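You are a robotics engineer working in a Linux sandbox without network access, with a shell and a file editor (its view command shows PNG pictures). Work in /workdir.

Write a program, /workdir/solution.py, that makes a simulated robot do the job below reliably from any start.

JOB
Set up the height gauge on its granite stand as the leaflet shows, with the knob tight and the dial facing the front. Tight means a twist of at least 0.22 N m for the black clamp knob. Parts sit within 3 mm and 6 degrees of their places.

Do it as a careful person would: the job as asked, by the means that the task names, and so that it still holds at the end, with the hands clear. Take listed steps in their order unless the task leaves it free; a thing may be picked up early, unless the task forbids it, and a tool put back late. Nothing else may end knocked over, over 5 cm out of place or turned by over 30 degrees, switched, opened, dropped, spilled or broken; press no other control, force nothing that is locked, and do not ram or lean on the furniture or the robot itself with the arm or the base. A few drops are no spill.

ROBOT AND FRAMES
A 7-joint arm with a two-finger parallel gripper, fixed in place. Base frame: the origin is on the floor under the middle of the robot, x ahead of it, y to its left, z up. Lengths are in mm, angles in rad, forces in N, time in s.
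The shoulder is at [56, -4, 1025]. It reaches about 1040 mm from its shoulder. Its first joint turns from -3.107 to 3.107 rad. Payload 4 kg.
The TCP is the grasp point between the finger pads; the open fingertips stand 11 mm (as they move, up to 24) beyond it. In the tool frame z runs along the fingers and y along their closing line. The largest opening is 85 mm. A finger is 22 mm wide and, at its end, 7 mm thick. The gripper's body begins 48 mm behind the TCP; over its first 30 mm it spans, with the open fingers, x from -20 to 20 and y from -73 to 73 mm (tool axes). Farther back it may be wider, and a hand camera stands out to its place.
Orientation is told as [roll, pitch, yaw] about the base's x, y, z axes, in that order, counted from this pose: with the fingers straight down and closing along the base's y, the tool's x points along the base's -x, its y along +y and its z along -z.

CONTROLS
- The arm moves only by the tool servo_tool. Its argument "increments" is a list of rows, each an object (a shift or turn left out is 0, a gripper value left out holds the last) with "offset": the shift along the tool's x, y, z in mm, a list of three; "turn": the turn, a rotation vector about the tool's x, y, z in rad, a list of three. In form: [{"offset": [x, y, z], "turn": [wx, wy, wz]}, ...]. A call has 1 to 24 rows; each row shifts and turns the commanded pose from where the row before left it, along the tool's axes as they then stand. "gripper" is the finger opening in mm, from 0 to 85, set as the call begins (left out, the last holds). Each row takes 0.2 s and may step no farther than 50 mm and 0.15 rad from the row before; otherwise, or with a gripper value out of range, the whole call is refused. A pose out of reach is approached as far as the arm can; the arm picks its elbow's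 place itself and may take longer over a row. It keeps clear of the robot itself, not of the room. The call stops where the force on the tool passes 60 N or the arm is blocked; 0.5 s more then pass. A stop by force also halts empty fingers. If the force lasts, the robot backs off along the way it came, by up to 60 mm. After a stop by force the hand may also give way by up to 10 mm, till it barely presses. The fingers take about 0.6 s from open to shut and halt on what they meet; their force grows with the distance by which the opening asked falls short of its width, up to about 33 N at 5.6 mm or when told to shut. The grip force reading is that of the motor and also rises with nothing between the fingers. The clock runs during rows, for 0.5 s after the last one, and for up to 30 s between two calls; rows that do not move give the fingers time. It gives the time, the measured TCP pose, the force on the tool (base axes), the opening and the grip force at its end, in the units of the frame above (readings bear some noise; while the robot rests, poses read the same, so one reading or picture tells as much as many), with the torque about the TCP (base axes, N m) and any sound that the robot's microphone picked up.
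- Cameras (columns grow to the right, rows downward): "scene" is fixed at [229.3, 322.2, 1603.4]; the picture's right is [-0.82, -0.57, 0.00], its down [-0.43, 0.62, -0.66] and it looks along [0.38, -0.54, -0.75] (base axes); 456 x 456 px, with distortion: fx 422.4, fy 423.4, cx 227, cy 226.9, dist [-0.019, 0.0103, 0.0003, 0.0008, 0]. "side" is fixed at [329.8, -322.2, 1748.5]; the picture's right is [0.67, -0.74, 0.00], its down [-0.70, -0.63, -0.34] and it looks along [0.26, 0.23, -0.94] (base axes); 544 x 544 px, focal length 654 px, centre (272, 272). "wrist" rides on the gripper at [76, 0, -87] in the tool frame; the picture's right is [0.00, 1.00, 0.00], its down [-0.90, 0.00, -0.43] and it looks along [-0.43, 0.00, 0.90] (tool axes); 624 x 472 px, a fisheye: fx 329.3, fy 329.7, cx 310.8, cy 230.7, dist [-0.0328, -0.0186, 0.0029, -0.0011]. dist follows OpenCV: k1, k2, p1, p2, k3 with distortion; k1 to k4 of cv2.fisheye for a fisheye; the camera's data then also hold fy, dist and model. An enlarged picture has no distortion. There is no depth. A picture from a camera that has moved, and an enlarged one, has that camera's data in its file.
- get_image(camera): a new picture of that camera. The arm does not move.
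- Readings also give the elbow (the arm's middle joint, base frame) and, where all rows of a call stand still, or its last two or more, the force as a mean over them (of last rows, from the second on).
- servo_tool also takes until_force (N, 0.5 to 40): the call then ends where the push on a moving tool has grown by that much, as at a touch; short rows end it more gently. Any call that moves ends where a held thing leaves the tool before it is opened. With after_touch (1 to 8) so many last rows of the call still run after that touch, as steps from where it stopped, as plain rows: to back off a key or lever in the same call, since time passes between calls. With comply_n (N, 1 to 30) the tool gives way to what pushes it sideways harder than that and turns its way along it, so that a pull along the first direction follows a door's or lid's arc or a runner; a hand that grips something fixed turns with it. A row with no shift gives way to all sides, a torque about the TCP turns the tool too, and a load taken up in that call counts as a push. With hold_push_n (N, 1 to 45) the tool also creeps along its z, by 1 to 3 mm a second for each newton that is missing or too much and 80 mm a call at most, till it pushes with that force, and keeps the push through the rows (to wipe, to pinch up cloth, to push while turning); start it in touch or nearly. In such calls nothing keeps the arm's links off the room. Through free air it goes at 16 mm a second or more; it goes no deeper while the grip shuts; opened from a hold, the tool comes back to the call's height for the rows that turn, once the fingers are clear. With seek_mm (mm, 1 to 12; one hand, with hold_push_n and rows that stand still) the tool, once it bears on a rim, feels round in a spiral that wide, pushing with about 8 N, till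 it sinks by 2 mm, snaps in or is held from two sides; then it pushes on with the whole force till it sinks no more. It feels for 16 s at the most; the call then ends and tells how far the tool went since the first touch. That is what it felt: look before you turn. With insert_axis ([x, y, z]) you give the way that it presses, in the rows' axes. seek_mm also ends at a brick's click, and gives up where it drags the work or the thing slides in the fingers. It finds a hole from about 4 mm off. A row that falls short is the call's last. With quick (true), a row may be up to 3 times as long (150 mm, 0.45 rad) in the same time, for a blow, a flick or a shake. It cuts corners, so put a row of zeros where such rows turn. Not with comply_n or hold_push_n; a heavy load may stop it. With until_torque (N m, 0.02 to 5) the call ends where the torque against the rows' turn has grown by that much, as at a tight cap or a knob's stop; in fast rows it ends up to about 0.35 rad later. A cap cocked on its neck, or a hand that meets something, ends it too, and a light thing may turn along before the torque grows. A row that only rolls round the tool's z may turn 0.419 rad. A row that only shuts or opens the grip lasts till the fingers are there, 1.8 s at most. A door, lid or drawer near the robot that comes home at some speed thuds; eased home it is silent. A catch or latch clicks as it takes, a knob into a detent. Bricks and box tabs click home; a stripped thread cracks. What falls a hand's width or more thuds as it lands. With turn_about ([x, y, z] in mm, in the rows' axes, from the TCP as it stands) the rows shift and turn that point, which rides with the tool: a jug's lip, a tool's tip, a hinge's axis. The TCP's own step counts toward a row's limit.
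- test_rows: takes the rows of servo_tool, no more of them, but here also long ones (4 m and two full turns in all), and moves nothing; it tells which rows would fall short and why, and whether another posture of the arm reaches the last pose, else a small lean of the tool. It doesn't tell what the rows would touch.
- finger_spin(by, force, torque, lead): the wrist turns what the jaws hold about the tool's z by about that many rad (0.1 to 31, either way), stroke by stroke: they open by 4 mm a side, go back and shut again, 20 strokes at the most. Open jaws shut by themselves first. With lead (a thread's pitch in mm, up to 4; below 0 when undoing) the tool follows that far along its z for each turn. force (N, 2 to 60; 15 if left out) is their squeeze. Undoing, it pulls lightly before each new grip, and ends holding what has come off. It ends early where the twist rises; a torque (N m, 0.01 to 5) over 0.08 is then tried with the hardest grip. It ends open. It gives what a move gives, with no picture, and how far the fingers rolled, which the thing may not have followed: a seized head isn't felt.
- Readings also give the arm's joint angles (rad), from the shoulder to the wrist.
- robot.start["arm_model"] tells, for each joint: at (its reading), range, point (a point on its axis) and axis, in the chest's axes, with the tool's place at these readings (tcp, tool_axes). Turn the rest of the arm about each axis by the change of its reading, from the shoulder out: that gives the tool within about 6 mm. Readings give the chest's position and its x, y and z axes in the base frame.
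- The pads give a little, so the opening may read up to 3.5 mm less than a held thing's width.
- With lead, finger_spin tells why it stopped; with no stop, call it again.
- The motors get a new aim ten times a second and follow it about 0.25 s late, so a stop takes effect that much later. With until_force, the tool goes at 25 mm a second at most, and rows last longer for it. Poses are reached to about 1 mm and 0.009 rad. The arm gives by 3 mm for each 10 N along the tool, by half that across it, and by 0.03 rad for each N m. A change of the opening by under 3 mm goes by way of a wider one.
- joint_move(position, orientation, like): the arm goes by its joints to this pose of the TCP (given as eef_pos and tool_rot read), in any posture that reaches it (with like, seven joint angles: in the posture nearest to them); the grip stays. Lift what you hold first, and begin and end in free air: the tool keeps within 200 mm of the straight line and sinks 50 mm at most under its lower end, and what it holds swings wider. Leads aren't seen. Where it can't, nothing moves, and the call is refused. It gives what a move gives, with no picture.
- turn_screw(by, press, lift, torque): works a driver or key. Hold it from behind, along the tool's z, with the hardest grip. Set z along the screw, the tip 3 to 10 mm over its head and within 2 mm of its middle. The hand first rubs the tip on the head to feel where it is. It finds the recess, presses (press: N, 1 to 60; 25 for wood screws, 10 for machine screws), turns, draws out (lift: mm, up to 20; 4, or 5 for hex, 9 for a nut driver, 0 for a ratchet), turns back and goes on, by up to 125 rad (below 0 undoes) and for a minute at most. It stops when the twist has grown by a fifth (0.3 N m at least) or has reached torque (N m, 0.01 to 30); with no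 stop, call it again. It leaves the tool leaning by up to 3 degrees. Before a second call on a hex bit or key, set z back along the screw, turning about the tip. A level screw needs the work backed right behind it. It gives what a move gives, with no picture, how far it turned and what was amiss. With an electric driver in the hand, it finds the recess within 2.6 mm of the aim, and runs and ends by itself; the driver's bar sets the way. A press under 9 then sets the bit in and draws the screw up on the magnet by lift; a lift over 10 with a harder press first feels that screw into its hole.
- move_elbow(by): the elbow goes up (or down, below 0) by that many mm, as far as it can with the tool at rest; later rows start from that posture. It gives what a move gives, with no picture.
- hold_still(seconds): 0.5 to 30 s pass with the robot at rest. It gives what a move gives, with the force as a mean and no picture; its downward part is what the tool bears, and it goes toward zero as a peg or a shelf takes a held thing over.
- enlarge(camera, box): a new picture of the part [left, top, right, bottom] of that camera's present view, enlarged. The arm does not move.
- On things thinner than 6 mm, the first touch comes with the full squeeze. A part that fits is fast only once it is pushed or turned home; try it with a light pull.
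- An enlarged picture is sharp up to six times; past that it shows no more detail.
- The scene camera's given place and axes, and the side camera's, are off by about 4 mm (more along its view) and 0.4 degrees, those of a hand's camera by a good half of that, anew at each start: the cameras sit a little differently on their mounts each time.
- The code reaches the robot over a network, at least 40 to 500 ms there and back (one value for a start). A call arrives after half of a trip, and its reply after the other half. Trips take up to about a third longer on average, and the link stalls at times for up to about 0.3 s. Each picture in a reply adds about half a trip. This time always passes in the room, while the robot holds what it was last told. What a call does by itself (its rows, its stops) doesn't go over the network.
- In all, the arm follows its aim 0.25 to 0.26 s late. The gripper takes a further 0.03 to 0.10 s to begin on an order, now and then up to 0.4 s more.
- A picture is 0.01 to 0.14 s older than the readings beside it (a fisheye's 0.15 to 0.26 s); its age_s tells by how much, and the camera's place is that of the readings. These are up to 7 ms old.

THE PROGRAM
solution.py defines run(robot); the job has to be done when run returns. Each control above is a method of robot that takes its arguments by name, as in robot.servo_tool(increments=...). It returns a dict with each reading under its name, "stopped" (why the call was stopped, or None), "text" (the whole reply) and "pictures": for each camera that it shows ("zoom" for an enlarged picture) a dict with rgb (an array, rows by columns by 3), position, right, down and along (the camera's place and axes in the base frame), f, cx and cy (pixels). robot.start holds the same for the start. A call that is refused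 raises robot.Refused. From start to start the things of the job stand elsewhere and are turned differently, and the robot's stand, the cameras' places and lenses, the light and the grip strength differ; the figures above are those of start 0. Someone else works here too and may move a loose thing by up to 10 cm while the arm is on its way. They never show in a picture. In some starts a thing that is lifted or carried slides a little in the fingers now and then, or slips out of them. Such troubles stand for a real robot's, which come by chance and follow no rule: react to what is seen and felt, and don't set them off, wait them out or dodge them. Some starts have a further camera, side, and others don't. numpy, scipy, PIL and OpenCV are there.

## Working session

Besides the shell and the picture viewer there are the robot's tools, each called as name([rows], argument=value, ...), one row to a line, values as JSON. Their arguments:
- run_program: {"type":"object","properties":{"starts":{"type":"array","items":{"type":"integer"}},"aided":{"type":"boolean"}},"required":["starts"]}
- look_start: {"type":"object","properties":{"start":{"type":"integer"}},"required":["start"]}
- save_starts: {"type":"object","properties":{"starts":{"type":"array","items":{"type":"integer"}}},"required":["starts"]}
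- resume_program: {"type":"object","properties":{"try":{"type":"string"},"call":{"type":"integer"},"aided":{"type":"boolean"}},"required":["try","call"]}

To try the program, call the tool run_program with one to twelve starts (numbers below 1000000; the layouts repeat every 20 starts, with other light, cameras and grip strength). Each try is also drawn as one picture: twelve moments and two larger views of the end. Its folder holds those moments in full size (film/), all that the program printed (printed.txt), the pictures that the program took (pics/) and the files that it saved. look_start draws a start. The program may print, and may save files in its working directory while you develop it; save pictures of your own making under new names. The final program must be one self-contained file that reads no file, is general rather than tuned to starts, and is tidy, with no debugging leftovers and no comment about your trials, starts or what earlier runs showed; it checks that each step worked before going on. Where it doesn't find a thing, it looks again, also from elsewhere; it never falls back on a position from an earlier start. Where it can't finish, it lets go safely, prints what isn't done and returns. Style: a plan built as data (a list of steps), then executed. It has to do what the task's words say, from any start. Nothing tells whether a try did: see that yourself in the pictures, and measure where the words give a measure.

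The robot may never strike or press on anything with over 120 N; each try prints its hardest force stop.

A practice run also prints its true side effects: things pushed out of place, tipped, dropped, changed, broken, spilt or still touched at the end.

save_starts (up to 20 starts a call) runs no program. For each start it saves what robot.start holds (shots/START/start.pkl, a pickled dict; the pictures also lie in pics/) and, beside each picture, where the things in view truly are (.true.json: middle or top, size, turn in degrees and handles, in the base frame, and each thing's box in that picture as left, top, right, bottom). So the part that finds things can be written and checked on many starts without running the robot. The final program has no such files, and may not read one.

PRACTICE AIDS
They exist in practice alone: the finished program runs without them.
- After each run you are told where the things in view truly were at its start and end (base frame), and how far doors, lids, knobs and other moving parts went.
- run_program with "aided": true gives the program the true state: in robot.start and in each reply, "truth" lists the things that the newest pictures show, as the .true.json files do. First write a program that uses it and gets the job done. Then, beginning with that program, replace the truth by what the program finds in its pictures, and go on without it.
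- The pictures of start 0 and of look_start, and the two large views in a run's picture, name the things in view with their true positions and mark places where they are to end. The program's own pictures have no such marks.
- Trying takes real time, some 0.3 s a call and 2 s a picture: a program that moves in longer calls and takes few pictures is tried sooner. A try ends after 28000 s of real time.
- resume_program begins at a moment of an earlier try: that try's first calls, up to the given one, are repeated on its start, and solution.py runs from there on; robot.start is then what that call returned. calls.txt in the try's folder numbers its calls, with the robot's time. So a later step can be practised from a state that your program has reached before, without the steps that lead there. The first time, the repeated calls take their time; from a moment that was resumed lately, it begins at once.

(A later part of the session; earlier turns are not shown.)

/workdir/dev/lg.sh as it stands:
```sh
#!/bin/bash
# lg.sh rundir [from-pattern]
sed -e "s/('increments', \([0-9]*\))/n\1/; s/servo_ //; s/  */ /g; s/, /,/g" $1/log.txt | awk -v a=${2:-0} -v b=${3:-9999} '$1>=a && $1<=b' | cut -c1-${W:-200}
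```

```bash
cd /workdir && cat src/d_motion.py src/e_grips.py
```

```text
# ---------------------------------------------------------------- moving

FINGERS_DOWN = frame(axes=np.diag([-1.0, 1, -1]))


class Trouble(Exception):
    """Something did not go as planned."""


def hand_pose(coordinates):
    """The pose of the tool from its place (3 numbers), its lean (2) and its yaw."""
    return frame(coordinates[:3]) @ turn(np.r_[coordinates[3:5], 0]) @ turn(UP * coordinates[5]) @ FINGERS_DOWN


@functools.cache
def hand_skin(opening):
    """Points on the hand, in the tool's frame."""
    return np.vstack([solid.skin(6) for solid in finger_solids(opening)] + [s.skin(14) for s in WRIST_SOLIDS])


class Reach:
    """How the arm stands, elbow up, at a pose of the tool."""

    def __init__(self, start):
        points = np.array(start["arm_model"]["point"] + [start["arm_model"]["tcp"]])
        self.shoulder = np.r_[points[0, :2], points[1, 2]] + start["chest position"]
        self.upper, self.fore, self.wrist = np.linalg.norm(np.diff(points[1::2], axis=0), axis=1)
        self.longest = self.upper + self.fore

    def to_wrist(self, pose):
        return pose[:3, 3] - self.wrist * pose[:3, 2] - self.shoulder

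    def azimuth(self, point):
        return np.arctan2(*(point - self.shoulder)[1::-1])

    def posture(self, pose):
        """The stretch from shoulder to wrist, and the three angles of the wrist."""
        out = self.to_wrist(pose)
        stretch, side = np.linalg.norm(out), unit(np.cross(UP, out))
        cosine = np.clip((self.fore ** 2 + stretch ** 2 - self.upper ** 2) / (2 * self.fore * stretch), -1, 1)
        forearm = (cosine * out + np.sqrt(1 - cosine ** 2) * np.cross(side, out)) / stretch
        hinge = unit(np.cross(forearm, pose[:3, 2]))
        swivel, bend = np.arccos(np.clip([hinge @ side, forearm @ pose[:3, 2]], -1, 1))
        return stretch, swivel, bend, np.arctan2(hinge @ pose[:3, 0], -hinge @ pose[:3, 1])

    def strain(self, pose):
        """A cost: small where the arm is at ease, infinite where it can't go."""
        stretch, swivel, bend, roll = self.posture(pose)
        spare = self.longest - stretch
        if spare < 3 or stretch < 265 or swivel > 1.7 or not 0.12 < bend < 1.99 or abs(roll) > 2.85:
            return np.inf
        return (6 * ramp(spare, 25, 3) + 3 * ramp(bend, 0.3, 0.12) + 2 * ramp(swivel, 0.7, 1.7)
                + 0.15 * abs(roll) + 3 * ramp(abs(roll), 2.3, 2.85))

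    def coordinates(self, pose):
        """The numbers for hand_pose, with the yaw counted so that the wrist never winds past its stop."""
        lean = swing(-UP, pose[:3, 2])
        level = turn(-lean) @ pose @ FINGERS_DOWN
        rough = self.azimuth(self.shoulder + self.to_wrist(pose)) + PI + self.posture(pose)[3]
        return np.r_[pose[:3, 3], lean[:2], rough + wrap(np.arctan2(level[1, 0], level[0, 0]) - rough)]

    def within(self, pose, spare):
        """The pose, drawn level toward the shoulder or pushed off it as far as the arm needs."""
        out = self.to_wrist(pose)
        level = np.hypot(*out[:2])
        least, most = np.sqrt(np.maximum(np.array([270, self.longest - spare]) ** 2 - out[2] ** 2, 1))
        return frame(out * [1, 1, 0] * (np.clip(level, least, most) / level - 1)) @ pose


class Bench:
    """What is known of the bench: its height, the things on it and the leaflets behind them."""

    def __init__(self, height):
        self.height, self.poses, self.boards = height, {}, []
        self.grid, self.mat = None, False

    def add_mat(self, overview):
        self.grid, self.mat = overview.grid, self.mat | overview.mat

    def add_board(self, a, b):
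        """A leaflet rises from its lower edge a to b, leaning away from the robot."""
        axes = np.c_[np.cross(unit(b - a), UP), unit(b - a), UP]
        sheet = box((0, 60), (-15, np.linalg.norm(b - a) + 15), (0, 305))
        self.boards.append(sheet.moved(frame(a, axes) @ turn(Y * 0.42)))

    def solids(self, *but):
        return [solid for thing, pose in self.poses.items() if thing not in but for solid in thing.at(pose)]

    def room(self, points, *but):
        """The least distance, up to 40 mm, from some points to the bench and all that is on it."""
        least = min(40, points[:, 2].min() - self.height)
        middle = (points.min(0) + points.max(0))[None] / 2
        radius = np.linalg.norm(np.ptp(points, axis=0)) / 2
        for solid in self.solids(*but) + self.boards:
            if solid.distance(middle)[0] < radius + least:
                near = points[((points - solid.pose[:3, 3]) ** 2).sum(1) < (np.linalg.norm(solid.half) + 40) ** 2]
                least = min(least, solid.distance(near).min(initial=40))
        return least

    def floors(self, eye, point, *but):
        """The heights of the bench and of the tops that a line of sight passes closely."""
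        tops = [self.height]
        for solid in self.solids(*but):
            top = solid.pose[2, 3] + solid.half[2]
            crossing = eye + (point - eye) * (top + 10 - eye[2]) / (point[2] - eye[2])
            if solid.pose[2, 2] > 0.98 and solid.half[0] > 9 and solid.distance(crossing[None])[0] < 25:
                tops += [top] if min(abs(top - other) for other in tops) > 16 else []
        return tops

    def free_spots(self, reach, count, *but):
        """Places on bare mat, with room around them and within easy reach."""
        mat = cv2.morphologyEx(np.uint8(self.mat), cv2.MORPH_CLOSE, np.ones((2, 2)))
        bare = cv2.distanceTransform(mat, cv2.DIST_L2, 5)[::4, ::4].ravel() * Overview.PITCH
        points = self.grid[::4, ::4].reshape(-1, 3) * [1, 1, 0] + UP * self.height
        room = np.min([solid.distance(points) for solid in self.solids(*but) + self.boards], 0)
        middle = np.mean([pose[:3, 3] for pose in self.poses.values()], 0)
        score = (np.minimum(room, 130) + 3 * np.minimum(np.minimum(bare, room), 60)
                 - 0.5 * np.abs(np.linalg.norm((points - reach.shoulder)[:, :2], axis=1) - 510)
                 - 0.4 * np.linalg.norm((points - middle)[:, :2], axis=1))
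        spots = []
        for _ in range(count):
            spots.append(points[score.argmax()])
            score[np.linalg.norm(points - spots[-1], axis=1) < 110] = -np.inf
        return spots

    def way_out(self, thing, pose):
        """How far a thing has to rise from a pose to be clear of everything."""
        lift = 8
        while lift < 170 and self.room(place(raised(pose, lift), thing.skin), thing) < 6:
            lift += 2
        return lift


class Hand:
    """The arm and its gripper.  aim is the pose that the motors are told, pose the one measured."""

    def __init__(self, robot, bench):
        self.robot, self.bench, self.reach = robot, bench, Reach(robot.start)
        self.load, self.load_pose, self.load_width = None, None, 0
        self.note(robot.start)
        self.aim = self.pose

    def note(self, reply):
        axes = Rotation.from_euler("xyz", reply["tool_rot"]).as_matrix()
        self.pose = frame(reply["eef_pos"], axes) @ FINGERS_DOWN
        self.opening, self.force = reply["gripper_width"], np.array(reply["contact_force"])
        self.reply, self.at_rest = reply, False
        if self.load and self.opening < self.load_width - 6:
            lost, self.load, self.aim = self.load, None, self.pose
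            raise Trouble(f"the {lost.name} slipped out of the fingers")

    def rest(self):
        if not self.at_rest:
            self.note(self.robot.hold_still(seconds=0.5))
            self.at_rest = True

    def step_through(self, poses, **options):
        """One call that leads through some poses; tells whether it ran to its end."""
        steps = [inverse(a) @ b for a, b in zip([self.aim] + poses, poses)]
        rows = [{"offset": step[:3, 3].tolist(), "turn": rotation_vector(step).tolist()} for step in steps]
        self.note(self.robot.servo_tool(increments=rows, **options))
        self.aim = self.pose if self.reply["stopped"] else poses[-1]
        return not self.reply["stopped"]

    def insist(self, poses):
        if not self.step_through(poses):
            raise Trouble(f"a move was stopped: {self.reply['stopped']}")

    def set_opening(self, opening):
        self.step_through([self.aim] * 3, gripper=float(min(opening, 85)))

    def line_to(self, start, goal, spare=3):
        """Poses at small steps from start to goal."""
        a, b = self.reach.coordinates(start), self.reach.coordinates(goal)
        count = int(max(np.linalg.norm((b - a)[:3]) / 16, np.linalg.norm((b - a)[3:]) / 0.06)) + 1
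        return [self.reach.within(hand_pose(a + (b - a) * t), spare) for t in np.linspace(0, 1, count + 1)[1:]]

    def follow(self, path):
        """Goes along a line of poses, easing in and out."""
        pace = 1.2 if self.load else 0.7  # rows for each step
        for piece in np.array_split(np.arange(len(path)), int(pace * len(path) / 22) + 1):
            known = np.array([self.reach.coordinates(pose) for pose in [self.aim] + [path[i] for i in piece]])
            known[:, 5] = np.unwrap(known[:, 5])
            times = np.linspace(0, 1, min(int(pace * len(piece)) + 4, 25))[1:]
            marks = (3 - 2 * times) * times ** 2 * len(piece)
            eased = np.array([np.interp(marks, np.arange(len(known)), column) for column in known.T]).T
            self.insist([hand_pose(row) for row in eased])

    def room(self, pose, *but):
        """How far the hand and its load would be from everything else."""
        points = hand_skin(round(self.opening))
        if self.load:
            points = np.vstack([points, place(self.load_pose, self.load.skin)])
        return self.bench.room(place(pose, points), *but)

    def route(self, goal):
        """Lines of poses that lead to the goal: straight, or up, across and down."""
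        ends = self.aim, goal
        lowest = min(end[2, 3] for end in ends)
        tight = min(min(self.room(end) for end in ends) - 1.5, 8)
        spare = min(12, *(self.reach.longest - self.reach.posture(end)[0] for end in ends))
        best = np.inf, None, -np.inf
        heights = np.arange(lowest, max(lowest + 100, self.bench.height + 400), 35)
        for height, rise in itertools.product(heights, (raised, backed)):
            tops = [self.reach.within(rise(end, height - end[2, 3]), spare) if height > end[2, 3] + 5 else end
                    for end in ends]
            if rise is backed and max(end[2, 2] for end in ends) < -0.97:
                continue
            corners = [ends[0], *tops, goal]
            legs = [self.line_to(a, b, spare) for a, b in zip(corners, corners[1:]) if a is not b]
            rooms = np.array([self.room(pose) for leg in legs for pose in leg])
            crowding = (ramp(rooms, 30, 0) ** 3).sum()
            cost = crowding + 0.015 * len(rooms) + 100 * max(0, tight - rooms.min())
            if cost < best[0]:
                best = cost, legs, rooms.min()
            if cost > best[0] + 0.3 and best[2] > tight or crowding == 0:
                break
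        if best[2] < min(tight, 1):
            raise Trouble("there is no free way")
        return best[1]

    def travel(self, goal):
        self.aim = self.pose
        for leg in self.route(goal):
            self.follow(leg)
        if apart(self.pose, goal)[0] > 12:
            raise Trouble("the arm fell short")

    def settle(self, goal, point=UP * 0, tolerance=0.6):
        """Corrects the aim till a point that rides with the tool is where the goal has it."""
        for _ in range(6):
            error = place(goal, point) - place(self.pose, point)
            angle = rotation_vector(goal @ inverse(self.pose))
            askew = np.linalg.norm(angle) > 0.011
            if np.linalg.norm(error * [1, 1, 0.5]) < tolerance and not askew:
                return
            if np.linalg.norm(error) > 15 or np.linalg.norm(angle) > 0.14:
                raise Trouble("the hand is far off its aim")
            gain = 1 - 0.7 / max(np.linalg.norm(error), 1.4)
            self.insist([frame(error * gain) @ turn(angle * 0.7 * askew, place(self.aim, point)) @ self.aim])

    def slide(self, vector, force, step=4):
        """Shifts the hand in short steps; tells whether it got there before meeting the force."""
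        count = int(np.clip(np.ceil(np.linalg.norm(vector) / step), 1, 24))
        aim, start, way = self.aim, self.pose[:3, 3], unit(vector)
        if self.step_through([frame(vector * (i + 1) / count) @ aim for i in range(count)], until_force=force):
            return True
        self.aim = frame(way * (way @ (self.pose[:3, 3] - start))) @ aim
        return False

    def feel(self, width, push):
        """Presses down and feels round for a hole."""
        down = -UP @ self.pose[:3, :3]
        self.step_through([self.aim] * 2, hold_push_n=push, seek_mm=width, insert_axis=down.tolist())
        self.aim = self.pose

    def spin(self, angle, torque, lead):
        """Turns what is between the fingers, stroke by stroke, and lets go; tells why it stopped early."""
        self.load = None
        self.note(self.robot.finger_spin(by=angle, force=25, torque=torque, lead=lead))
        self.aim = self.pose
        return self.reply["stopped"]

    def rise(self, height):
        if self.pose[2, 3] < height:
            self.travel(self.reach.within(raised(self.pose, height - self.pose[2, 3]), 20))

    def is_twisted(self):
        """Whether the arm has left the posture that Reach describes."""
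        joints = self.reply["joint angles"]
        return joints[5] < 0 or abs(joints[4]) > 2 or abs(joints[6]) > 2.95 or abs(joints[2]) > 1.2

    def straighten(self, goal):
        """Rises clear and takes the posture with the elbow up at the goal."""
        self.rise(goal[2, 3])
        angles = Rotation.from_matrix((goal @ FINGERS_DOWN)[:3, :3]).as_euler("xyz")
        self.note(self.robot.joint_move(position=goal[:3, 3].tolist(), orientation=angles.tolist(),
                                        like=[0, 0.2, 0, 1.4, 0, 1.5, 0]))
        self.aim = self.pose


class Camera:
    """Takes the pictures of the hand camera."""

    def __init__(self, robot, hand):
        self.robot, self.hand, self.lens = robot, hand, Lens()
        self.sample = robot.start["pictures"]["wrist"]
        self.seat = inverse(hand.pose) @ View(self.sample, self.lens, []).given

    def view(self, picture, past_load=True):
        hand = self.hand
        solids = finger_solids(hand.opening) + (hand.load.at(hand.load_pose) if hand.load and past_load else [])
        return View(picture, self.lens, [solid.moved(hand.pose) for solid in solids])

    def hand_at(self, view):
        """The hand's pose as the picture tells it, which is finer than its reading."""
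        return view.given @ inverse(self.seat)

    def whole(self):
        self.hand.rest()
        return self.view(self.robot.get_image(camera="wrist")["pictures"]["wrist"])

    def close_up(self, points, margin, past_load=True):
        """An enlarged picture of those of some points that are ahead, and a margin in mm around them."""
        self.hand.rest()
        points = place(inverse(self.hand.pose @ self.seat), points)
        ahead = unit(points)[:, 2]
        points = points[ahead > min(0.82, ahead.max() - 0.2)]
        size = np.array(self.sample["rgb"].shape[1::-1])
        pixels = np.clip(project(self.sample, points), 0, size)
        border = margin * self.sample["f"] / np.linalg.norm(points.mean(0))
        side = int(np.clip(np.ptp(pixels, axis=0).max() + 2 * border, 100, 400))
        corner = np.clip((pixels.min(0) + pixels.max(0) - side) / 2, 0, size - side).astype(int)
        reply = self.robot.enlarge(camera="wrist", box=[*corner.tolist(), *(corner + side).tolist()])
        return self.view(reply["pictures"]["zoom"], past_load)

    def viewpoint(self, thing, pose, distance, roll=0.0, lean=0.2, unlike=None):
        """A pose of the hand that shows the thing well, near to a wished roll and outward lean,
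        and from another side than the view given as unlike."""
        reach, centre = self.hand.reach, thing.centre(pose)
        azimuth = reach.azimuth(centre)
        side = np.array([np.sin(azimuth), -np.cos(azimuth)])
        target = place(self.seat, np.array([0, -0.1, 1]) * distance)
        points, others = place(pose, thing.skin[::7]), self.hand.bench.solids(thing)
        options = []
        for yaw, tip, extra in itertools.product(np.linspace(-2, 2, 11), np.linspace(-0.15, 0.6, 6), (1, 1.3)):
            option = hand_pose(np.r_[centre, side * tip, azimuth + PI + yaw]) @ frame(-target * extra)
            eye = (option @ self.seat)[:3, 3]
            cost = reach.strain(option) + abs(yaw - roll) + 3 * abs(tip - lean) + 3 * extra
            if unlike:
                cost += 15 * ramp(np.linalg.norm(unit(eye - centre) - unit(unlike.eye - centre)), 0.6, 0.1)
            options.append((cost + 10 * (1 - in_sight(points, eye, others).mean()), option))
        for cost, option in sorted(options, key=lambda entry: entry[0]):
            if cost < np.inf and self.hand.room(option) > 25:
                return option
        raise Trouble(f"the {thing.name} can't be looked at")


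# ---------------------------------------------------------------- choosing grips

FINGER_ROOM, APPROACH = 18, 55

Hold = namedtuple("Hold", "cost width pose")  # pose: the hand in the frame of the part
Move = namedtuple("Move", "cost width pick put start end")  # pick and put: as the pose of a Hold
NO_MOVE = Move(np.inf, None, None, None, None, None)


@functools.cache
def holds_of(part):
    """All the ways to have the part between the fingers."""
    holds = []
    for rank, (grip, width, depths) in enumerate(part.grips):
        palm = hand_skin(min(width + FINGER_ROOM, 85))
        palm = palm[palm[:, 2] < -44]
        for lean, depth in itertools.product(np.arange(48) * PI / 24, depths):
            pose = backed(grip @ turn(Y * lean) @ FINGERS_DOWN, fingertip(width) - depth)
            if min(solid.distance(place(pose, palm)).min() for solid in part.solids) > 3:
                holds.append(Hold(0.4 * rank + 0.25 * (depths[0] - depth), width, pose))
    return holds


class Station:
    """A pose at which a part may be taken or left, and what each hold costs there.

    lean and slant bound the tilt of the fingers and of their closing line.
    """

    def __init__(self, hand, part, pose, lean=1.25, slant=0.35, in_seat=False):
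        self.hand, self.part, self.pose, self.in_seat = hand, part, pose, in_seat
        self.lift, self.efforts, self.options = hand.bench.way_out(part, pose), {}, []
        self.afterwards = self
        count = 1 if not part.is_round else 24 if abs(pose[2, 2]) > 0.97 else 2
        spins = np.array([turn(UP * 2 * PI * k / count) for k in range(count)])
        for hold in holds_of(part):
            grips = pose @ spins @ hold.pose
            leans, slants = np.arccos(np.clip(-grips[:, 2, 2], -1, 1)), np.abs(grips[:, 2, 1])
            pads = grips[:, :3, 3] + grips[:, :3, 2] * (fingertip(hold.width) - 8)
            levers = np.linalg.norm((pads - part.centre(pose))[:, :2], axis=1)
            costs = hold.cost / 2 + 2 * leans * (1 + leans) + 10 * slants + levers / 15
            self.options.append([(costs[i], grips[i]) for i in np.flatnonzero((leans < lean) & (slants < slant))])
        self.least = np.array([min((cost for cost, _ in options), default=np.inf) for options in self.options])

    def effort(self, index):
        """The cost of a hold here, and the hand in the part's frame."""
        if index not in self.efforts:
            width, reach, best = holds_of(self.part)[index].width, self.hand.reach, (np.inf, None)
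            options = [(cost + max(reach.strain(grip), reach.strain(raised(grip, self.lift))), grip)
                       for cost, grip in self.options[index]]
            for cost, grip in sorted(options, key=lambda option: option[0]):
                if cost < best[0] and (total := cost + self.crowding(grip, width)) < best[0]:
                    best = total, inverse(self.pose) @ grip
            self.efforts[index] = best
        return self.efforts[index]

    def crowding(self, grip, width):
        """A cost for the hand's nearness to other things as it comes, grips and lifts; infinite if it touches."""
        bench, away = self.hand.bench, self.hand.reach.within(backed(grip, APPROACH), 3)
        points = np.vstack([hand_skin(min(width + FINGER_ROOM, 85)), hand_skin(width)])
        tips, room = points[:, 2] > -12, 40
        for pose in (grip, backed(grip, APPROACH / 2), away, raised(grip, self.lift)):
            room = min(room, bench.room(place(pose, points[~tips]), self.part))
            if min(room - 1, bench.room(place(pose, points[tips]), self.part)) < 1.2:
                return np.inf
        return 4 * ramp(room, 20, 2)


def link(start, end):
    """The easiest move of a part from one station to another in one grip."""
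    best, bounds = NO_MOVE, start.least + end.least
    for index in np.argsort(bounds):
        if bounds[index] >= best.cost:
            break
        pick_cost, pick = start.effort(index)
        if pick_cost + end.least[index] < best.cost:
            put_cost, put = end.effort(index)
            if pick_cost + put_cost < best.cost:
                best = Move(pick_cost + put_cost, holds_of(start.part)[index].width, pick, put, start, end)
    return best


def first_move(starts, goal, make_stations):
    """The first move on the shortest way from one of the starts to the goal, by way of other stations if need be."""
    def onward(origins):
        moves = [(link(origin, station), cost) for origin in origins for cost, station in reached]
        return min((move._replace(cost=move.cost + cost) for move, cost in moves), key=lambda move: move.cost)

    reached, others = [(0, goal)], None
    while reached:
        move = onward(starts)
        if move.width:
            return move
        others = make_stations() if others is None else others
        costs = [(onward([station.afterwards]).cost, station) for station in others]
        reached = [(cost, station) for cost, station in costs if cost < np.inf]
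        others = [station for cost, station in costs if cost == np.inf]
    return None
```

```bash
cd /workdir && cat src/f_job.py; cat dev/debug.py dev/lib.py dev/sum.sh dev/L.sh
```

```text
# ---------------------------------------------------------------- the job

BENCH_HEIGHT = 740  # a first guess; it is measured at the stand
LOOKOUTS = [hand_pose(np.array([x, y, z, 0, -lean, PI + yaw])) for x, y, z, lean, yaw in (
    (440, 0, 1090, 0.44, 0), (440, -220, 1090, 0.44, 0), (440, 220, 1090, 0.44, 0),
    (620, -200, 1070, 0.44, -0.3), (620, 150, 1070, 0.44, 0.3), (360, -120, 1070, 0.1, 0), (360, 180, 1070, 0.1, 0))]
HOME = hand_pose(np.array([440, 0, 1120, 0, 0, PI]))
STAND_VIEWS = [(380, 0, 0.45), (280, 1.6, 0.3), (240, 0, 0), (240, 0, 0.6), (280, -1.6, 0.3)]  # distance, roll, lean
FINGER_ROOM, APPROACH = 18, 55
PITCH, TIGHT = 1.25, 0.32  # the knob's thread, and its twist in N m
ATTEMPTS = 6

Move = namedtuple("Move", "cost width pick put")  # pick and put: the hand in the frame of the part
Seat = namedtuple("Seat", "pose entry rest")  # on the stand; the heights over it where the part enters and stops
SEATS = {ANVIL: Seat(SOCKET @ shift(z=28), 10, 0), SLEEVE: Seat(COLUMN @ shift(z=38), 131, 0),
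         ARM: Seat(COLUMN @ shift(z=146), 23, 0), KNOB: Seat(COLUMN @ shift(z=170), 12, 7.7),
         DIAL: Seat(SOCKET @ shift(z=201.5), 40, 0)}


class Job:
    def __init__(self, robot):
        self.robot, self.bench = robot, Bench(BENCH_HEIGHT)
        self.hand = Hand(robot, self.bench)
        self.camera = Camera(robot, self.hand)
        self.poses = self.bench.poses
        self.fitted = []

    # ---- finding things

    def survey(self):
        self.hand.straighten(HOME)
        self.hand.set_opening(85)
        self.search([STAND, HOLDER, TILE, ARM, SLEEVE, ANVIL, KNOB, DIAL], least=3, optional=[HOLDER, TILE])

    def search(self, things, least=1, optional=()):
        """Looks from one lookout after another till the things are found."""
        for count, lookout in enumerate(LOOKOUTS, 1):
            self.hand.travel(lookout)
            overview = Overview(self.camera.whole(), self.bench.height)
            if count <= least > 1:
                for ends in overview.boards:
                    self.bench.add_board(*ends)
            things = [thing for thing in things if not self.spot(thing, overview)]
            if count >= least and set(things) <= set(optional):
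                return
        raise Trouble("not found: " + ", ".join(thing.name for thing in things if thing not in optional))

    def spot(self, thing, overview):
        """Tries the likeliest places of an overview for the thing, each in a close-up."""
        others, floor = self.bench.solids(thing), self.bench.height
        spots = overview.spots(thing, others)
        if thing is DIAL and HOLDER in self.poses:
            spots.append(place(self.poses[HOLDER], UP * 65))
        guesses = [match_colours(thing, overview.view, spot, floor, coarse=2)[0] for spot in spots]
        for colour_fit, guess, _ in sorted(guesses, key=lambda entry: -entry[0])[:2]:
            if colour_fit > 0.68 and overview.view.shows(place(guess, thing.skin)).mean() > 0.6:
                view = self.camera.close_up(place(guess, thing.skin), 35)
                pose, fit = recognise(view, thing, thing.centre(guess), floor, others)
                if fit > (0.35 if thing is HOLDER else 0.45):
                    self.poses[thing] = pose
                    return True
        return False

    def measure(self, thing, play=LOOSE):
        """Fits a thing anew from where the hand is; tells whether it is still there."""
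        pose, others = self.poses[thing], self.bench.solids(thing)
        if self.hand.load:
            others += self.hand.load.at(self.hand.pose @ self.hand.load_pose)
        self.view = self.camera.close_up(place(pose, thing.skin), 12)
        pose, share = refit(self.view, thing, pose, others, play)
        if play is LOOSE:
            flat = thing.laid(pose, self.bench.height)
            if apart(flat, pose)[0] < 8:
                flat, flat_share = best_fit(self.view, thing, [flat], frame(thing.centre(flat)), ON_FLOOR, others)
                if flat_share > 0.9 * share:
                    pose, share = flat, flat_share
        if share > 0.55:
            self.poses[thing] = pose
        return share > 0.55

    def find(self, thing):
        """Makes sure of a thing's pose from near by; searches for it where it is gone."""
        for _ in range(3):
            if thing not in self.poses:
                self.search([thing])
            self.hand.travel(self.camera.viewpoint(thing, self.poses[thing], 150 + 1.6 * thing.radius))
            if self.measure(thing):
                return
            del self.poses[thing]
        raise Trouble(f"the {thing.name} is not made out")

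    def calibrate(self):
        """Finds how the camera sits on the hand from several views of the stand."""
        lens, views, poses = self.camera.lens, [], []
        if STAND not in self.poses:
            self.search([STAND])
        for distance, roll, lean in STAND_VIEWS:
            self.hand.travel(self.camera.viewpoint(STAND, self.poses[STAND], distance, roll, lean))
            if not self.measure(STAND, (20, 20, 10, 0.02, 0.02, 0.5)):
                del self.poses[STAND]
                raise Trouble("the stand was moved")
            views.append(self.view)
            poses.append(inverse(self.view.pose) @ self.poses[STAND])

        def misfit(x):
            stand = frame(x[6:9]) @ turn(UP * x[9])
            errors = [inverse(stand) @ view.given @ twist(x[:6]) @ pose for view, pose in zip(views, poses)]
            return np.r_[x[:3] / 20, x[3:6] * 10, np.ravel([[e[:3, 3], rotation_vector(e) * 50] for e in errors])]

        stand = self.poses[STAND]
        x = least_squares(misfit, np.r_[np.zeros(6), stand[:3, 3], np.arctan2(stand[1, 0], stand[0, 0])]).x
        lens.mount, stand, others = twist(x[:6]), frame(x[6:9]) @ turn(UP * x[9]), self.bench.solids(STAND)
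        stand = fit_edges(views, STAND, stand, stand, (20, 20, 5, 0.001, 0.001, 0.5), others,
                          (1.5, 1, 1, 0.7, 0.6, 0.6), mount_play=[2] * 3 + [0.005] * 3)
        if min(edge_quality(view, STAND, stand, others)[0] for view in views) < 0.55:
            lens.mount = HERE
            raise Trouble("the views of the stand disagree")
        self.poses[STAND], self.bench.height = stand, stand[2, 3]

    def measure_load(self):
        """Fits the held part, which may have slid or tipped between the pads."""
        hand, part = self.hand, self.hand.load
        view = self.camera.close_up(place(hand.pose @ hand.load_pose, part.skin), 12)
        tool = self.camera.hand_at(view)
        pose, axes = tool @ hand.load_pose, tool @ shift(z=fingertip(hand.opening) - 10)
        twists = twist_grid((5, 11), FIXED, (10, 21), FIXED, (0.2, 21), FIXED)
        guesses = [pose] + rank_by_edges(view, part, pose, axes, twists, 0.6)
        pose, share = best_fit(view, part, guesses, axes, (5, 0.2, 5, 0.002, 0.1, 0.002), ())
        if share < 0.5:
            raise Trouble(f"the {part.name} is not seen in the hand")
        hand.load_pose = inverse(tool) @ pose

    # ---- planning grips

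    def effort(self, part, pose, hold, width, lift, bound):
        """The cheapest way to have the hand on the part at a pose: (cost, hand in the part's frame)."""
        spins = np.arange(24) * PI / 12 if part.is_round else [0]
        options = []
        for hold in [turn(UP * spin) @ hold for spin in spins]:
            grip = pose @ hold
            stops = [grip, backed(grip, APPROACH), raised(grip, lift)]
            if grip[2, 2] < -0.2 and abs(grip[2, 1]) < 0.15:
                options.append((max(map(self.hand.reach.strain, stops)) + 10 * abs(grip[2, 1]), hold, stops))
        best = bound, None
        for strain, hold, stops in sorted(options, key=lambda entry: entry[0]):
            if strain >= best[0]:
                break
            wide = hand_skin(min(width + FINGER_ROOM, 85))
            points = np.vstack([wide, hand_skin(width)])
            tips = points[:, 2] > -12
            tip_room = min(self.bench.room(place(stop, points[tips]), part) for stop in stops[:2])
            room = min(self.bench.room(place(stop, points[~tips]), part) for stop in stops)
            own = min(s.distance(place(hold, wide[wide[:, 2] < -44])).min() for s in part.solids)
            cost = strain + 4 * ramp(room, 20, 2)
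            if min(tip_room, room - 1, own - 2) > 1.2 and cost < best[0]:
                best = cost, hold
        return best

    def plan_move(self, part, target):
        """The easiest grip that can both take the part and bring it to the target, or None."""
        source, holds = self.poses[part], []
        lifts = [self.bench.way_out(part, pose) for pose in (source, target)]
        for point, heading, width, depths in part.grips:
            for lean, depth in itertools.product(np.radians(np.arange(-135, 136, 7.5)), depths):
                hold = frame(point) @ turn(UP * heading) @ turn(Y * lean) @ FINGERS_DOWN
                cost = 4 * abs(lean) + 0.25 * (depths[0] - depth) + width / 25
                holds.append((cost, width, backed(hold, fingertip(width) - depth)))
        best = Move(np.inf, None, None, None)
        for cost, width, hold in sorted(holds, key=lambda entry: entry[0]):
            if cost >= best.cost:
                break
            pick_cost, pick = self.effort(part, source, hold, width, lifts[0], best.cost - cost)
            if pick is not None:
                put_cost, put = self.effort(part, target, hold, width, lifts[1], best.cost - cost - pick_cost)
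                if put is not None:
                    best = Move(cost + pick_cost + put_cost, width, pick, put)
        return best if best.width else None

    # ---- handling the parts

    def seat_of(self, part):
        return self.poses[STAND] @ SEATS[part].pose

    def is_seated(self, part):
        error = inverse(self.seat_of(part)) @ self.poses[part]
        tilt = np.linalg.norm(swing(UP, error[:3, 2]))
        yaw = 0 if part.is_round else abs(np.arctan2(error[1, 0], error[0, 0]))
        return np.linalg.norm(error[:3, 3]) < 2.5 and tilt < 0.075 and yaw < (0.03 if part is ARM else 0.06)

    def grip(self, part, move):
        hand = self.hand
        hand.set_opening(move.width + FINGER_ROOM)
        hand.travel(backed(self.poses[part] @ move.pick, APPROACH))
        if not self.measure(part):
            del self.poses[part]
            raise Trouble(f"the {part.name} was moved")
        grip = self.poses[part] @ move.pick
        hand.follow(hand.line_to(hand.aim, backed(grip, APPROACH - 15)))
        hand.settle(backed(grip, APPROACH - 15), tolerance=1.5)
        if not hand.slide(grip[:3, 2] * (APPROACH - 15), 6):
            raise Trouble(f"the fingers met something on the way to the {part.name}")
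        hand.settle(grip, tolerance=0.8)
        hand.set_opening(0)
        if not -4.5 < hand.opening - move.width < 2:
            raise Trouble(f"the fingers missed the {part.name}")

    def pick(self, part, move):
        hand = self.hand
        self.grip(part, move)
        lift = self.bench.way_out(part, self.poses.pop(part))
        hand.load, hand.load_pose, hand.load_width = part, inverse(move.pick), hand.opening
        hand.follow(hand.line_to(hand.aim, raised(hand.aim, lift)))
        self.measure_load()
        hand.load_pose = hand.load_pose @ move.pick @ inverse(move.put)

    def insert(self, part):
        """Lowers the held part to its seat, feeling for the hole where it meets the rim."""
        hand, (_, entry, rest) = self.hand, SEATS[part]
        lift = self.bench.way_out(part, self.seat_of(part))
        hand.travel(raised(self.seat_of(part), lift) @ inverse(hand.load_pose))
        self.measure_load()
        if not self.measure(STAND, ON_FLOOR):
            raise Trouble("the stand was moved")
        seat = self.seat_of(part)
        if part is DIAL:
            self.poses[ARM] = self.seat_of(ARM)
            if self.measure(ARM, ON_FLOOR):
                seat[:2, 3] = (self.poses[ARM] @ DIAL_HOLE)[:2, 3]
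        goal = seat @ inverse(hand.load_pose)
        tip = place(hand.load_pose, UP * part.skin[:, 2].min())
        hand.settle(raised(goal, lift), tip, 1.0)
        hand.slide(UP * (entry + 2.5 - lift), 6)
        hand.settle(raised(goal, entry + 2.5), tip)
        for _ in range(3):
            if hand.slide(UP * -8, 6, step=1):
                hand.slide(UP * (goal[2, 3] - hand.pose[2, 3] - 4), 6)
            if hand.pose[2, 3] < goal[2, 3] + rest + 2.5:
                break
            hand.feel(4, 10)
            if hand.pose[2, 3] < goal[2, 3] + rest + 2.5:
                break
        else:
            raise Trouble(f"the {part.name} does not go in")
        self.poses[part] = raised(seat, rest)

    def tighten(self):
        for _ in range(6):
            if self.hand.spin(31, TIGHT, PITCH):
                break
        self.poses[KNOB] = self.seat_of(KNOB)

    def release(self):
        hand = self.hand
        hand.load = None
        hand.set_opening(hand.load_width + FINGER_ROOM)
        hand.follow(hand.line_to(hand.aim, backed(hand.aim, APPROACH)))

    def fit(self, part):
        if self.hand.load is not part:
            self.find(part)
            if self.is_seated(part):
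                return
            move = self.plan_move(part, self.seat_of(part))
            if not move:
                raise Trouble(f"no grip brings the {part.name} to its place")
            self.pick(part, move)
        self.insert(part)
        if part is KNOB:
            self.tighten()
        self.release()
        if not (self.measure(part) and self.is_seated(part)):
            raise Trouble(f"the {part.name} does not sit right")

    def inspect(self):
        self.hand.travel(self.camera.viewpoint(STAND, self.poses[STAND], 330, lean=0.5))
        self.measure(STAND, ON_FLOOR)
        for part in SEATS:
            self.measure(part)
        self.hand.travel(HOME)

    def recover(self):
        """Gets the hand clear after trouble."""
        hand = self.hand
        hand.aim = hand.pose
        if hand.load:
            lift = self.bench.way_out(hand.load, hand.pose @ hand.load_pose)
            hand.follow(hand.line_to(hand.aim, raised(hand.aim, lift)))
        else:
            hand.set_opening(hand.opening + FINGER_ROOM)
            if hand.room(hand.pose) < 15:
                hand.follow(hand.line_to(hand.aim, backed(hand.aim, APPROACH)))


PLAN = [
    ("find the parts", Job.survey, ()),
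    ("measure the stand", Job.calibrate, ()),
    ("put the anvil into the socket", Job.fit, (ANVIL,)),
    ("put the sleeve over the column", Job.fit, (SLEEVE,)),
    ("put the arm onto the column", Job.fit, (ARM,)),
    ("screw the knob tight", Job.fit, (KNOB,)),
    ("put the dial gauge into the arm", Job.fit, (DIAL,)),
    ("look the gauge over", Job.inspect, ()),
]


def run(robot):
    job = Job(robot)
    for name, action, arguments in PLAN:
        for attempt in range(3):
            try:
                action(job, *arguments)
                break
            except (Trouble, robot.Refused) as trouble:
                print(f"{name}: {trouble}")
                job.recover()
        else:
            return


# ======== DEBUG WRAPPER (not part of the final program)
import time as _time, pickle as _pickle, traceback as _tb
from PIL import Image as _Image
np.set_printoptions(suppress=True, linewidth=200, precision=2)
_log = open('log.txt', 'w'); _S = dict(T={}, clock=0, n=0, pics=0, job=None)
_N = {STAND:'granite gauge stand',ANVIL:'round anvil',ARM:'blue gauge arm',KNOB:'black clamp knob',DIAL:'dial gauge',SLEEVE:'brass height sleeve',HOLDER:'gauge holder',TILE:'anvil holder'}
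def _L(*a): print('%3d %6.1f' % (_S['n'], _S['clock']), *a, file=_log, flush=True)
_print = print
def print(*a, **k):
    _print(*a, **k)
    if 'file' not in k: _L('PRINT', *a)
def _desc(th, pose):
    if pose is None: return 'None'
    s = '%s yaw %.1f tilt %.1f' % (th.centre(pose), np.degrees(np.arctan2(pose[1,0], pose[0,0])), np.degrees(np.arccos(min(1, pose[2,2]))))
    t = _S['T'].get(_N[th])
    if t: s += ' | true %s %s %s' % (t['centre'], t['yaw'], t['tilt'])
    return s
class _Robot:
    def __init__(s, r): s._r = r; s.start = r.start; s.Refused = r.Refused; s._take(r.start)
    def _take(s, r):
        if r.get('truth'): _S['T'].update({t['name']: t for t in r['truth']})
        _S['clock'] = r.get('clock', _S['clock'])
    def __getattr__(s, name):
        f = getattr(s._r, name)
        def g(**k):
            r = f(**k); _S['n'] += 1; s._take(r)
            if name not in ('enlarge', 'get_image', 'hold_still') and 'eef_pos' in r:
                kk = {a: (len(b) if a == 'increments' else b) for a, b in k.items()}
                _L('   .', name[:6], *kk.items(), 'p', r['eef_pos'], 'F', r['contact_force'], 'T', r['wrist_torque'], 'w', r['gripper_width'], 'STOP' if r['stopped'] else '')
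                x = {a: b for a, b in r.items() if a not in ('pictures','truth','text','eef_pos','tool_rot','contact_force','wrist_torque','joint angles','elbow','chest position','chest axes','clock','stopped','gripper_width','grasp_force','mean force') and not a.startswith(('joints allow', 'stopped in'))}
                if x or (r['stopped'] and 'as was asked' not in r['stopped']): _L('   TEXT', x, (r['stopped'] or '')[:90])
            return r
        return g
def _draw(view, thing, pose, others, tag):
    im = np.array(view.picture['rgb']).copy()
    if pose is not None:
        pts, n, g, seen = edge_gaps(view, thing, pose, 1.2, others)
        for p, ok in zip(view.project(pts), seen & (np.abs(g) < .45)): cv2.circle(im, (int(p[0]*16), int(p[1]*16)), 18, (0,255,0) if ok else (255,0,0), -1, cv2.LINE_AA, 4)
    name = 'f%03d_%s_%s' % (_S['n'], thing.name.split()[-1], tag)
    cv2.putText(im, name, (5, 20), 0, .7, (255, 255, 0), 2)
    _Image.fromarray(im).save(name + '.jpg', quality=85)
    if _S.get('dump'): _pickle.dump(dict(picture=view.picture, mount=view.lens.mount, mat=view.lens.mat, hand=[(s.pose, s.half, s.is_round) for s in view.hand], others=[(s.pose, s.half, s.is_round) for s in others], pose=pose, thing=thing.name, handpose=_S['job'].hand.pose, T=dict(_S['T'])), open(name + '.pkl', 'wb'))
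_recognise, _best_fit = recognise, best_fit
def recognise(view, thing, spot, floor, others):
    _S['quiet'] = True
    pose, fit = _recognise(view, thing, spot, floor, others); _S['quiet'] = False
    _L('recognise', thing.name, '%.2f' % fit, _desc(thing, pose)); _draw(view, thing, pose, others, 'rec')
    return pose, fit
def best_fit(view, thing, poses, axes, play, others):
    pose, share = _best_fit(view, thing, poses, axes, play, others)
    if not _S.get('quiet'):
        _L('fit', thing.name, '%.2f n %d' % (share, edge_quality(view, thing, pose, others)[1]), _desc(thing, pose)); _draw(view, thing, pose, others, 'fit')
    return pose, share
def _wrap(cls, name, after=None):
    if not hasattr(cls, name): return
    f = getattr(cls, name)
    def g(self, *a, **k):
        t = _time.process_time()
        _L('>>', name, *[x.name if isinstance(x, Thing) else x for x in a if isinstance(x, (Thing, int, float))])
        r = f(self, *a, **k)
        if after: _L('<<', name, after(self, a, r), 'cpu %.1f' % (_time.process_time() - t))
        return r
    setattr(cls, name, g)
def _six(p): return '%s %s' % (p[:3, 3], np.degrees(rotation_vector(p)))
_wrap(Job, 'calibrate', lambda s, a, r: 'mount %s bench %.2f %s' % (_six(s.camera.lens.mount), s.bench.height, _desc(STAND, s.poses[STAND])))
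_wrap(Job, 'plan_move', lambda s, a, r: r and 'cost %.2f w %d pick %s %s put %s %s' % (r.cost, r.width, s.hand.reach.coordinates(s.poses[a[0]] @ r.pick), np.array(s.hand.reach.posture(s.poses[a[0]] @ r.pick)), s.hand.reach.coordinates(a[1] @ r.put), np.array(s.hand.reach.posture(a[1] @ r.put))))
_ml = Job.measure_load
def _measure_load(self, *a, **k):
    b = self.hand.load_pose; r = _ml(self, *a, **k)
    if self.hand.load: _L('load change in tool frame', place(self.hand.load_pose, self.hand.load.middle) - place(b, self.hand.load.middle), np.degrees(rotation_vector(self.hand.load_pose @ inverse(b))))
    return r
Job.measure_load = _measure_load
_settle = Hand.settle
def _dsettle(self, goal, *a, **k):
    n = _S['n']; pt = a[0] if a else UP * 0; e0 = place(self.pose, pt) - place(goal, pt); r = _settle(self, goal, *a, **k)
    _L('settled in', _S['n'] - n, 'from', e0, 'to', place(self.pose, pt) - place(goal, pt), np.degrees(rotation_vector(self.pose @ inverse(goal))), 'aim off', self.aim[:3, 3] - self.pose[:3, 3])
    return r
Hand.settle = _dsettle
for _n in ('grip', 'pick', 'insert', 'release', 'search', 'tighten', 'put_down', 'recover', 'let_go', 'find'): _wrap(Job, _n)
PLAN = [(a, getattr(Job, b.__name__), *c) for a, b, *c in PLAN]
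_init = Job.__init__
def _dinit(self, robot): _S['job'] = self; _init(self, robot)
Job.__init__ = _dinit
_run = run
def run(robot):
    try: _run(_Robot(robot))
    except Exception:
        _L(_tb.format_exc()); _print(_tb.format_exc()[-600:])
    j = _S['job']; T = _S['T']
    if T.get(_N[STAND]):
        st = frame(T[_N[STAND]]['centre']) @ turn(UP * np.radians(T[_N[STAND]]['yaw'])) @ shift(z=-91); out = []
        for th in SEATS:
            t = T.get(_N[th])
            if t: out.append('%s %s t%d%s' % (th.name.split()[-1][:5], np.round(place(inverse(st), np.array(t['centre'])) - th.centre(SEATS[th].pose)).astype(int).tolist(), t['tilt'], '' if th.is_round else ' y%d' % np.degrees(wrap(np.radians(t['yaw'] - T[_N[STAND]]['yaw'])))))
        _L('TRUE', *out)
    for th in (ANVIL, SLEEVE, ARM, KNOB, DIAL):
        try: _L('END', th.name, _six(inverse(j.seat_of(th)) @ j.poses[th]))
        except KeyError: pass
    _L('cpu', _time.process_time())
import pickle,sys,time,glob
exec(''.join(open(f'/workdir/src/{n}.py').read() for n in ('a_geometry','b_things','c_vision','d_motion','e_grips','f_job')))
from PIL import Image
np.set_printoptions(suppress=True,linewidth=200,precision=2)
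TH={t.name:t for t in (STAND,ANVIL,ARM,KNOB,DIAL,SLEEVE,HOLDER,TILE)}
def load(f,lens=None):
    d=pickle.load(open(f,'rb'))
    if lens is None: lens=Lens(); lens.mount=d['mount']; lens.mat=d['mat']
    d['view']=View(d['picture'],lens,[Solid(*s) for s in d['hand']]); d['others']=[Solid(*s) for s in d['others']]; d['thing']=TH[d['thing']]
    return d
def six(p): return '%s %s'%(p[:3,3],1000*rotation_vector(p))
def draw(view,thing,pose,others=(),im=None):
    im=np.array(view.picture['rgb']).copy() if im is None else im
    pts,n,g,seen=edge_gaps(view,thing,pose,1.2,others)
    for p,ok in zip(view.project(pts),seen&(np.abs(g)<.45)): cv2.circle(im,(int(p[0]*16),int(p[1]*16)),18,(0,255,0) if ok else (255,0,0),-1,cv2.LINE_AA,4)
    return im
def show(ims,cols=3,w=500,name='a'):
    ims=[cv2.resize(i,(w,w),interpolation=cv2.INTER_AREA) for i in ims]
    while len(ims)%cols: ims.append(ims[0]*0)
    Image.fromarray(np.vstack([np.hstack(ims[i:i+cols]) for i in range(0,len(ims),cols)])).save(f'/workdir/pics/{name}.png')
#!/bin/bash
# sum.sh NNN : one summary per start
for d in /workdir/runs/$1_start*; do echo "== $(basename $d) $(tail -1 $d/log.txt | tr -s ' ')"; grep -a "PRINT\|TRUE\|Error\|left the tool" $d/log.txt | grep -av TEXT | tr -s ' ' | cut -c1-190; done
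#!/bin/bash
W=${W:-210} /workdir/dev/lg.sh /workdir/runs/$1 $2 $3 | sed "s/('until_force',/(uf/; s/('gripper',/(g/"
```

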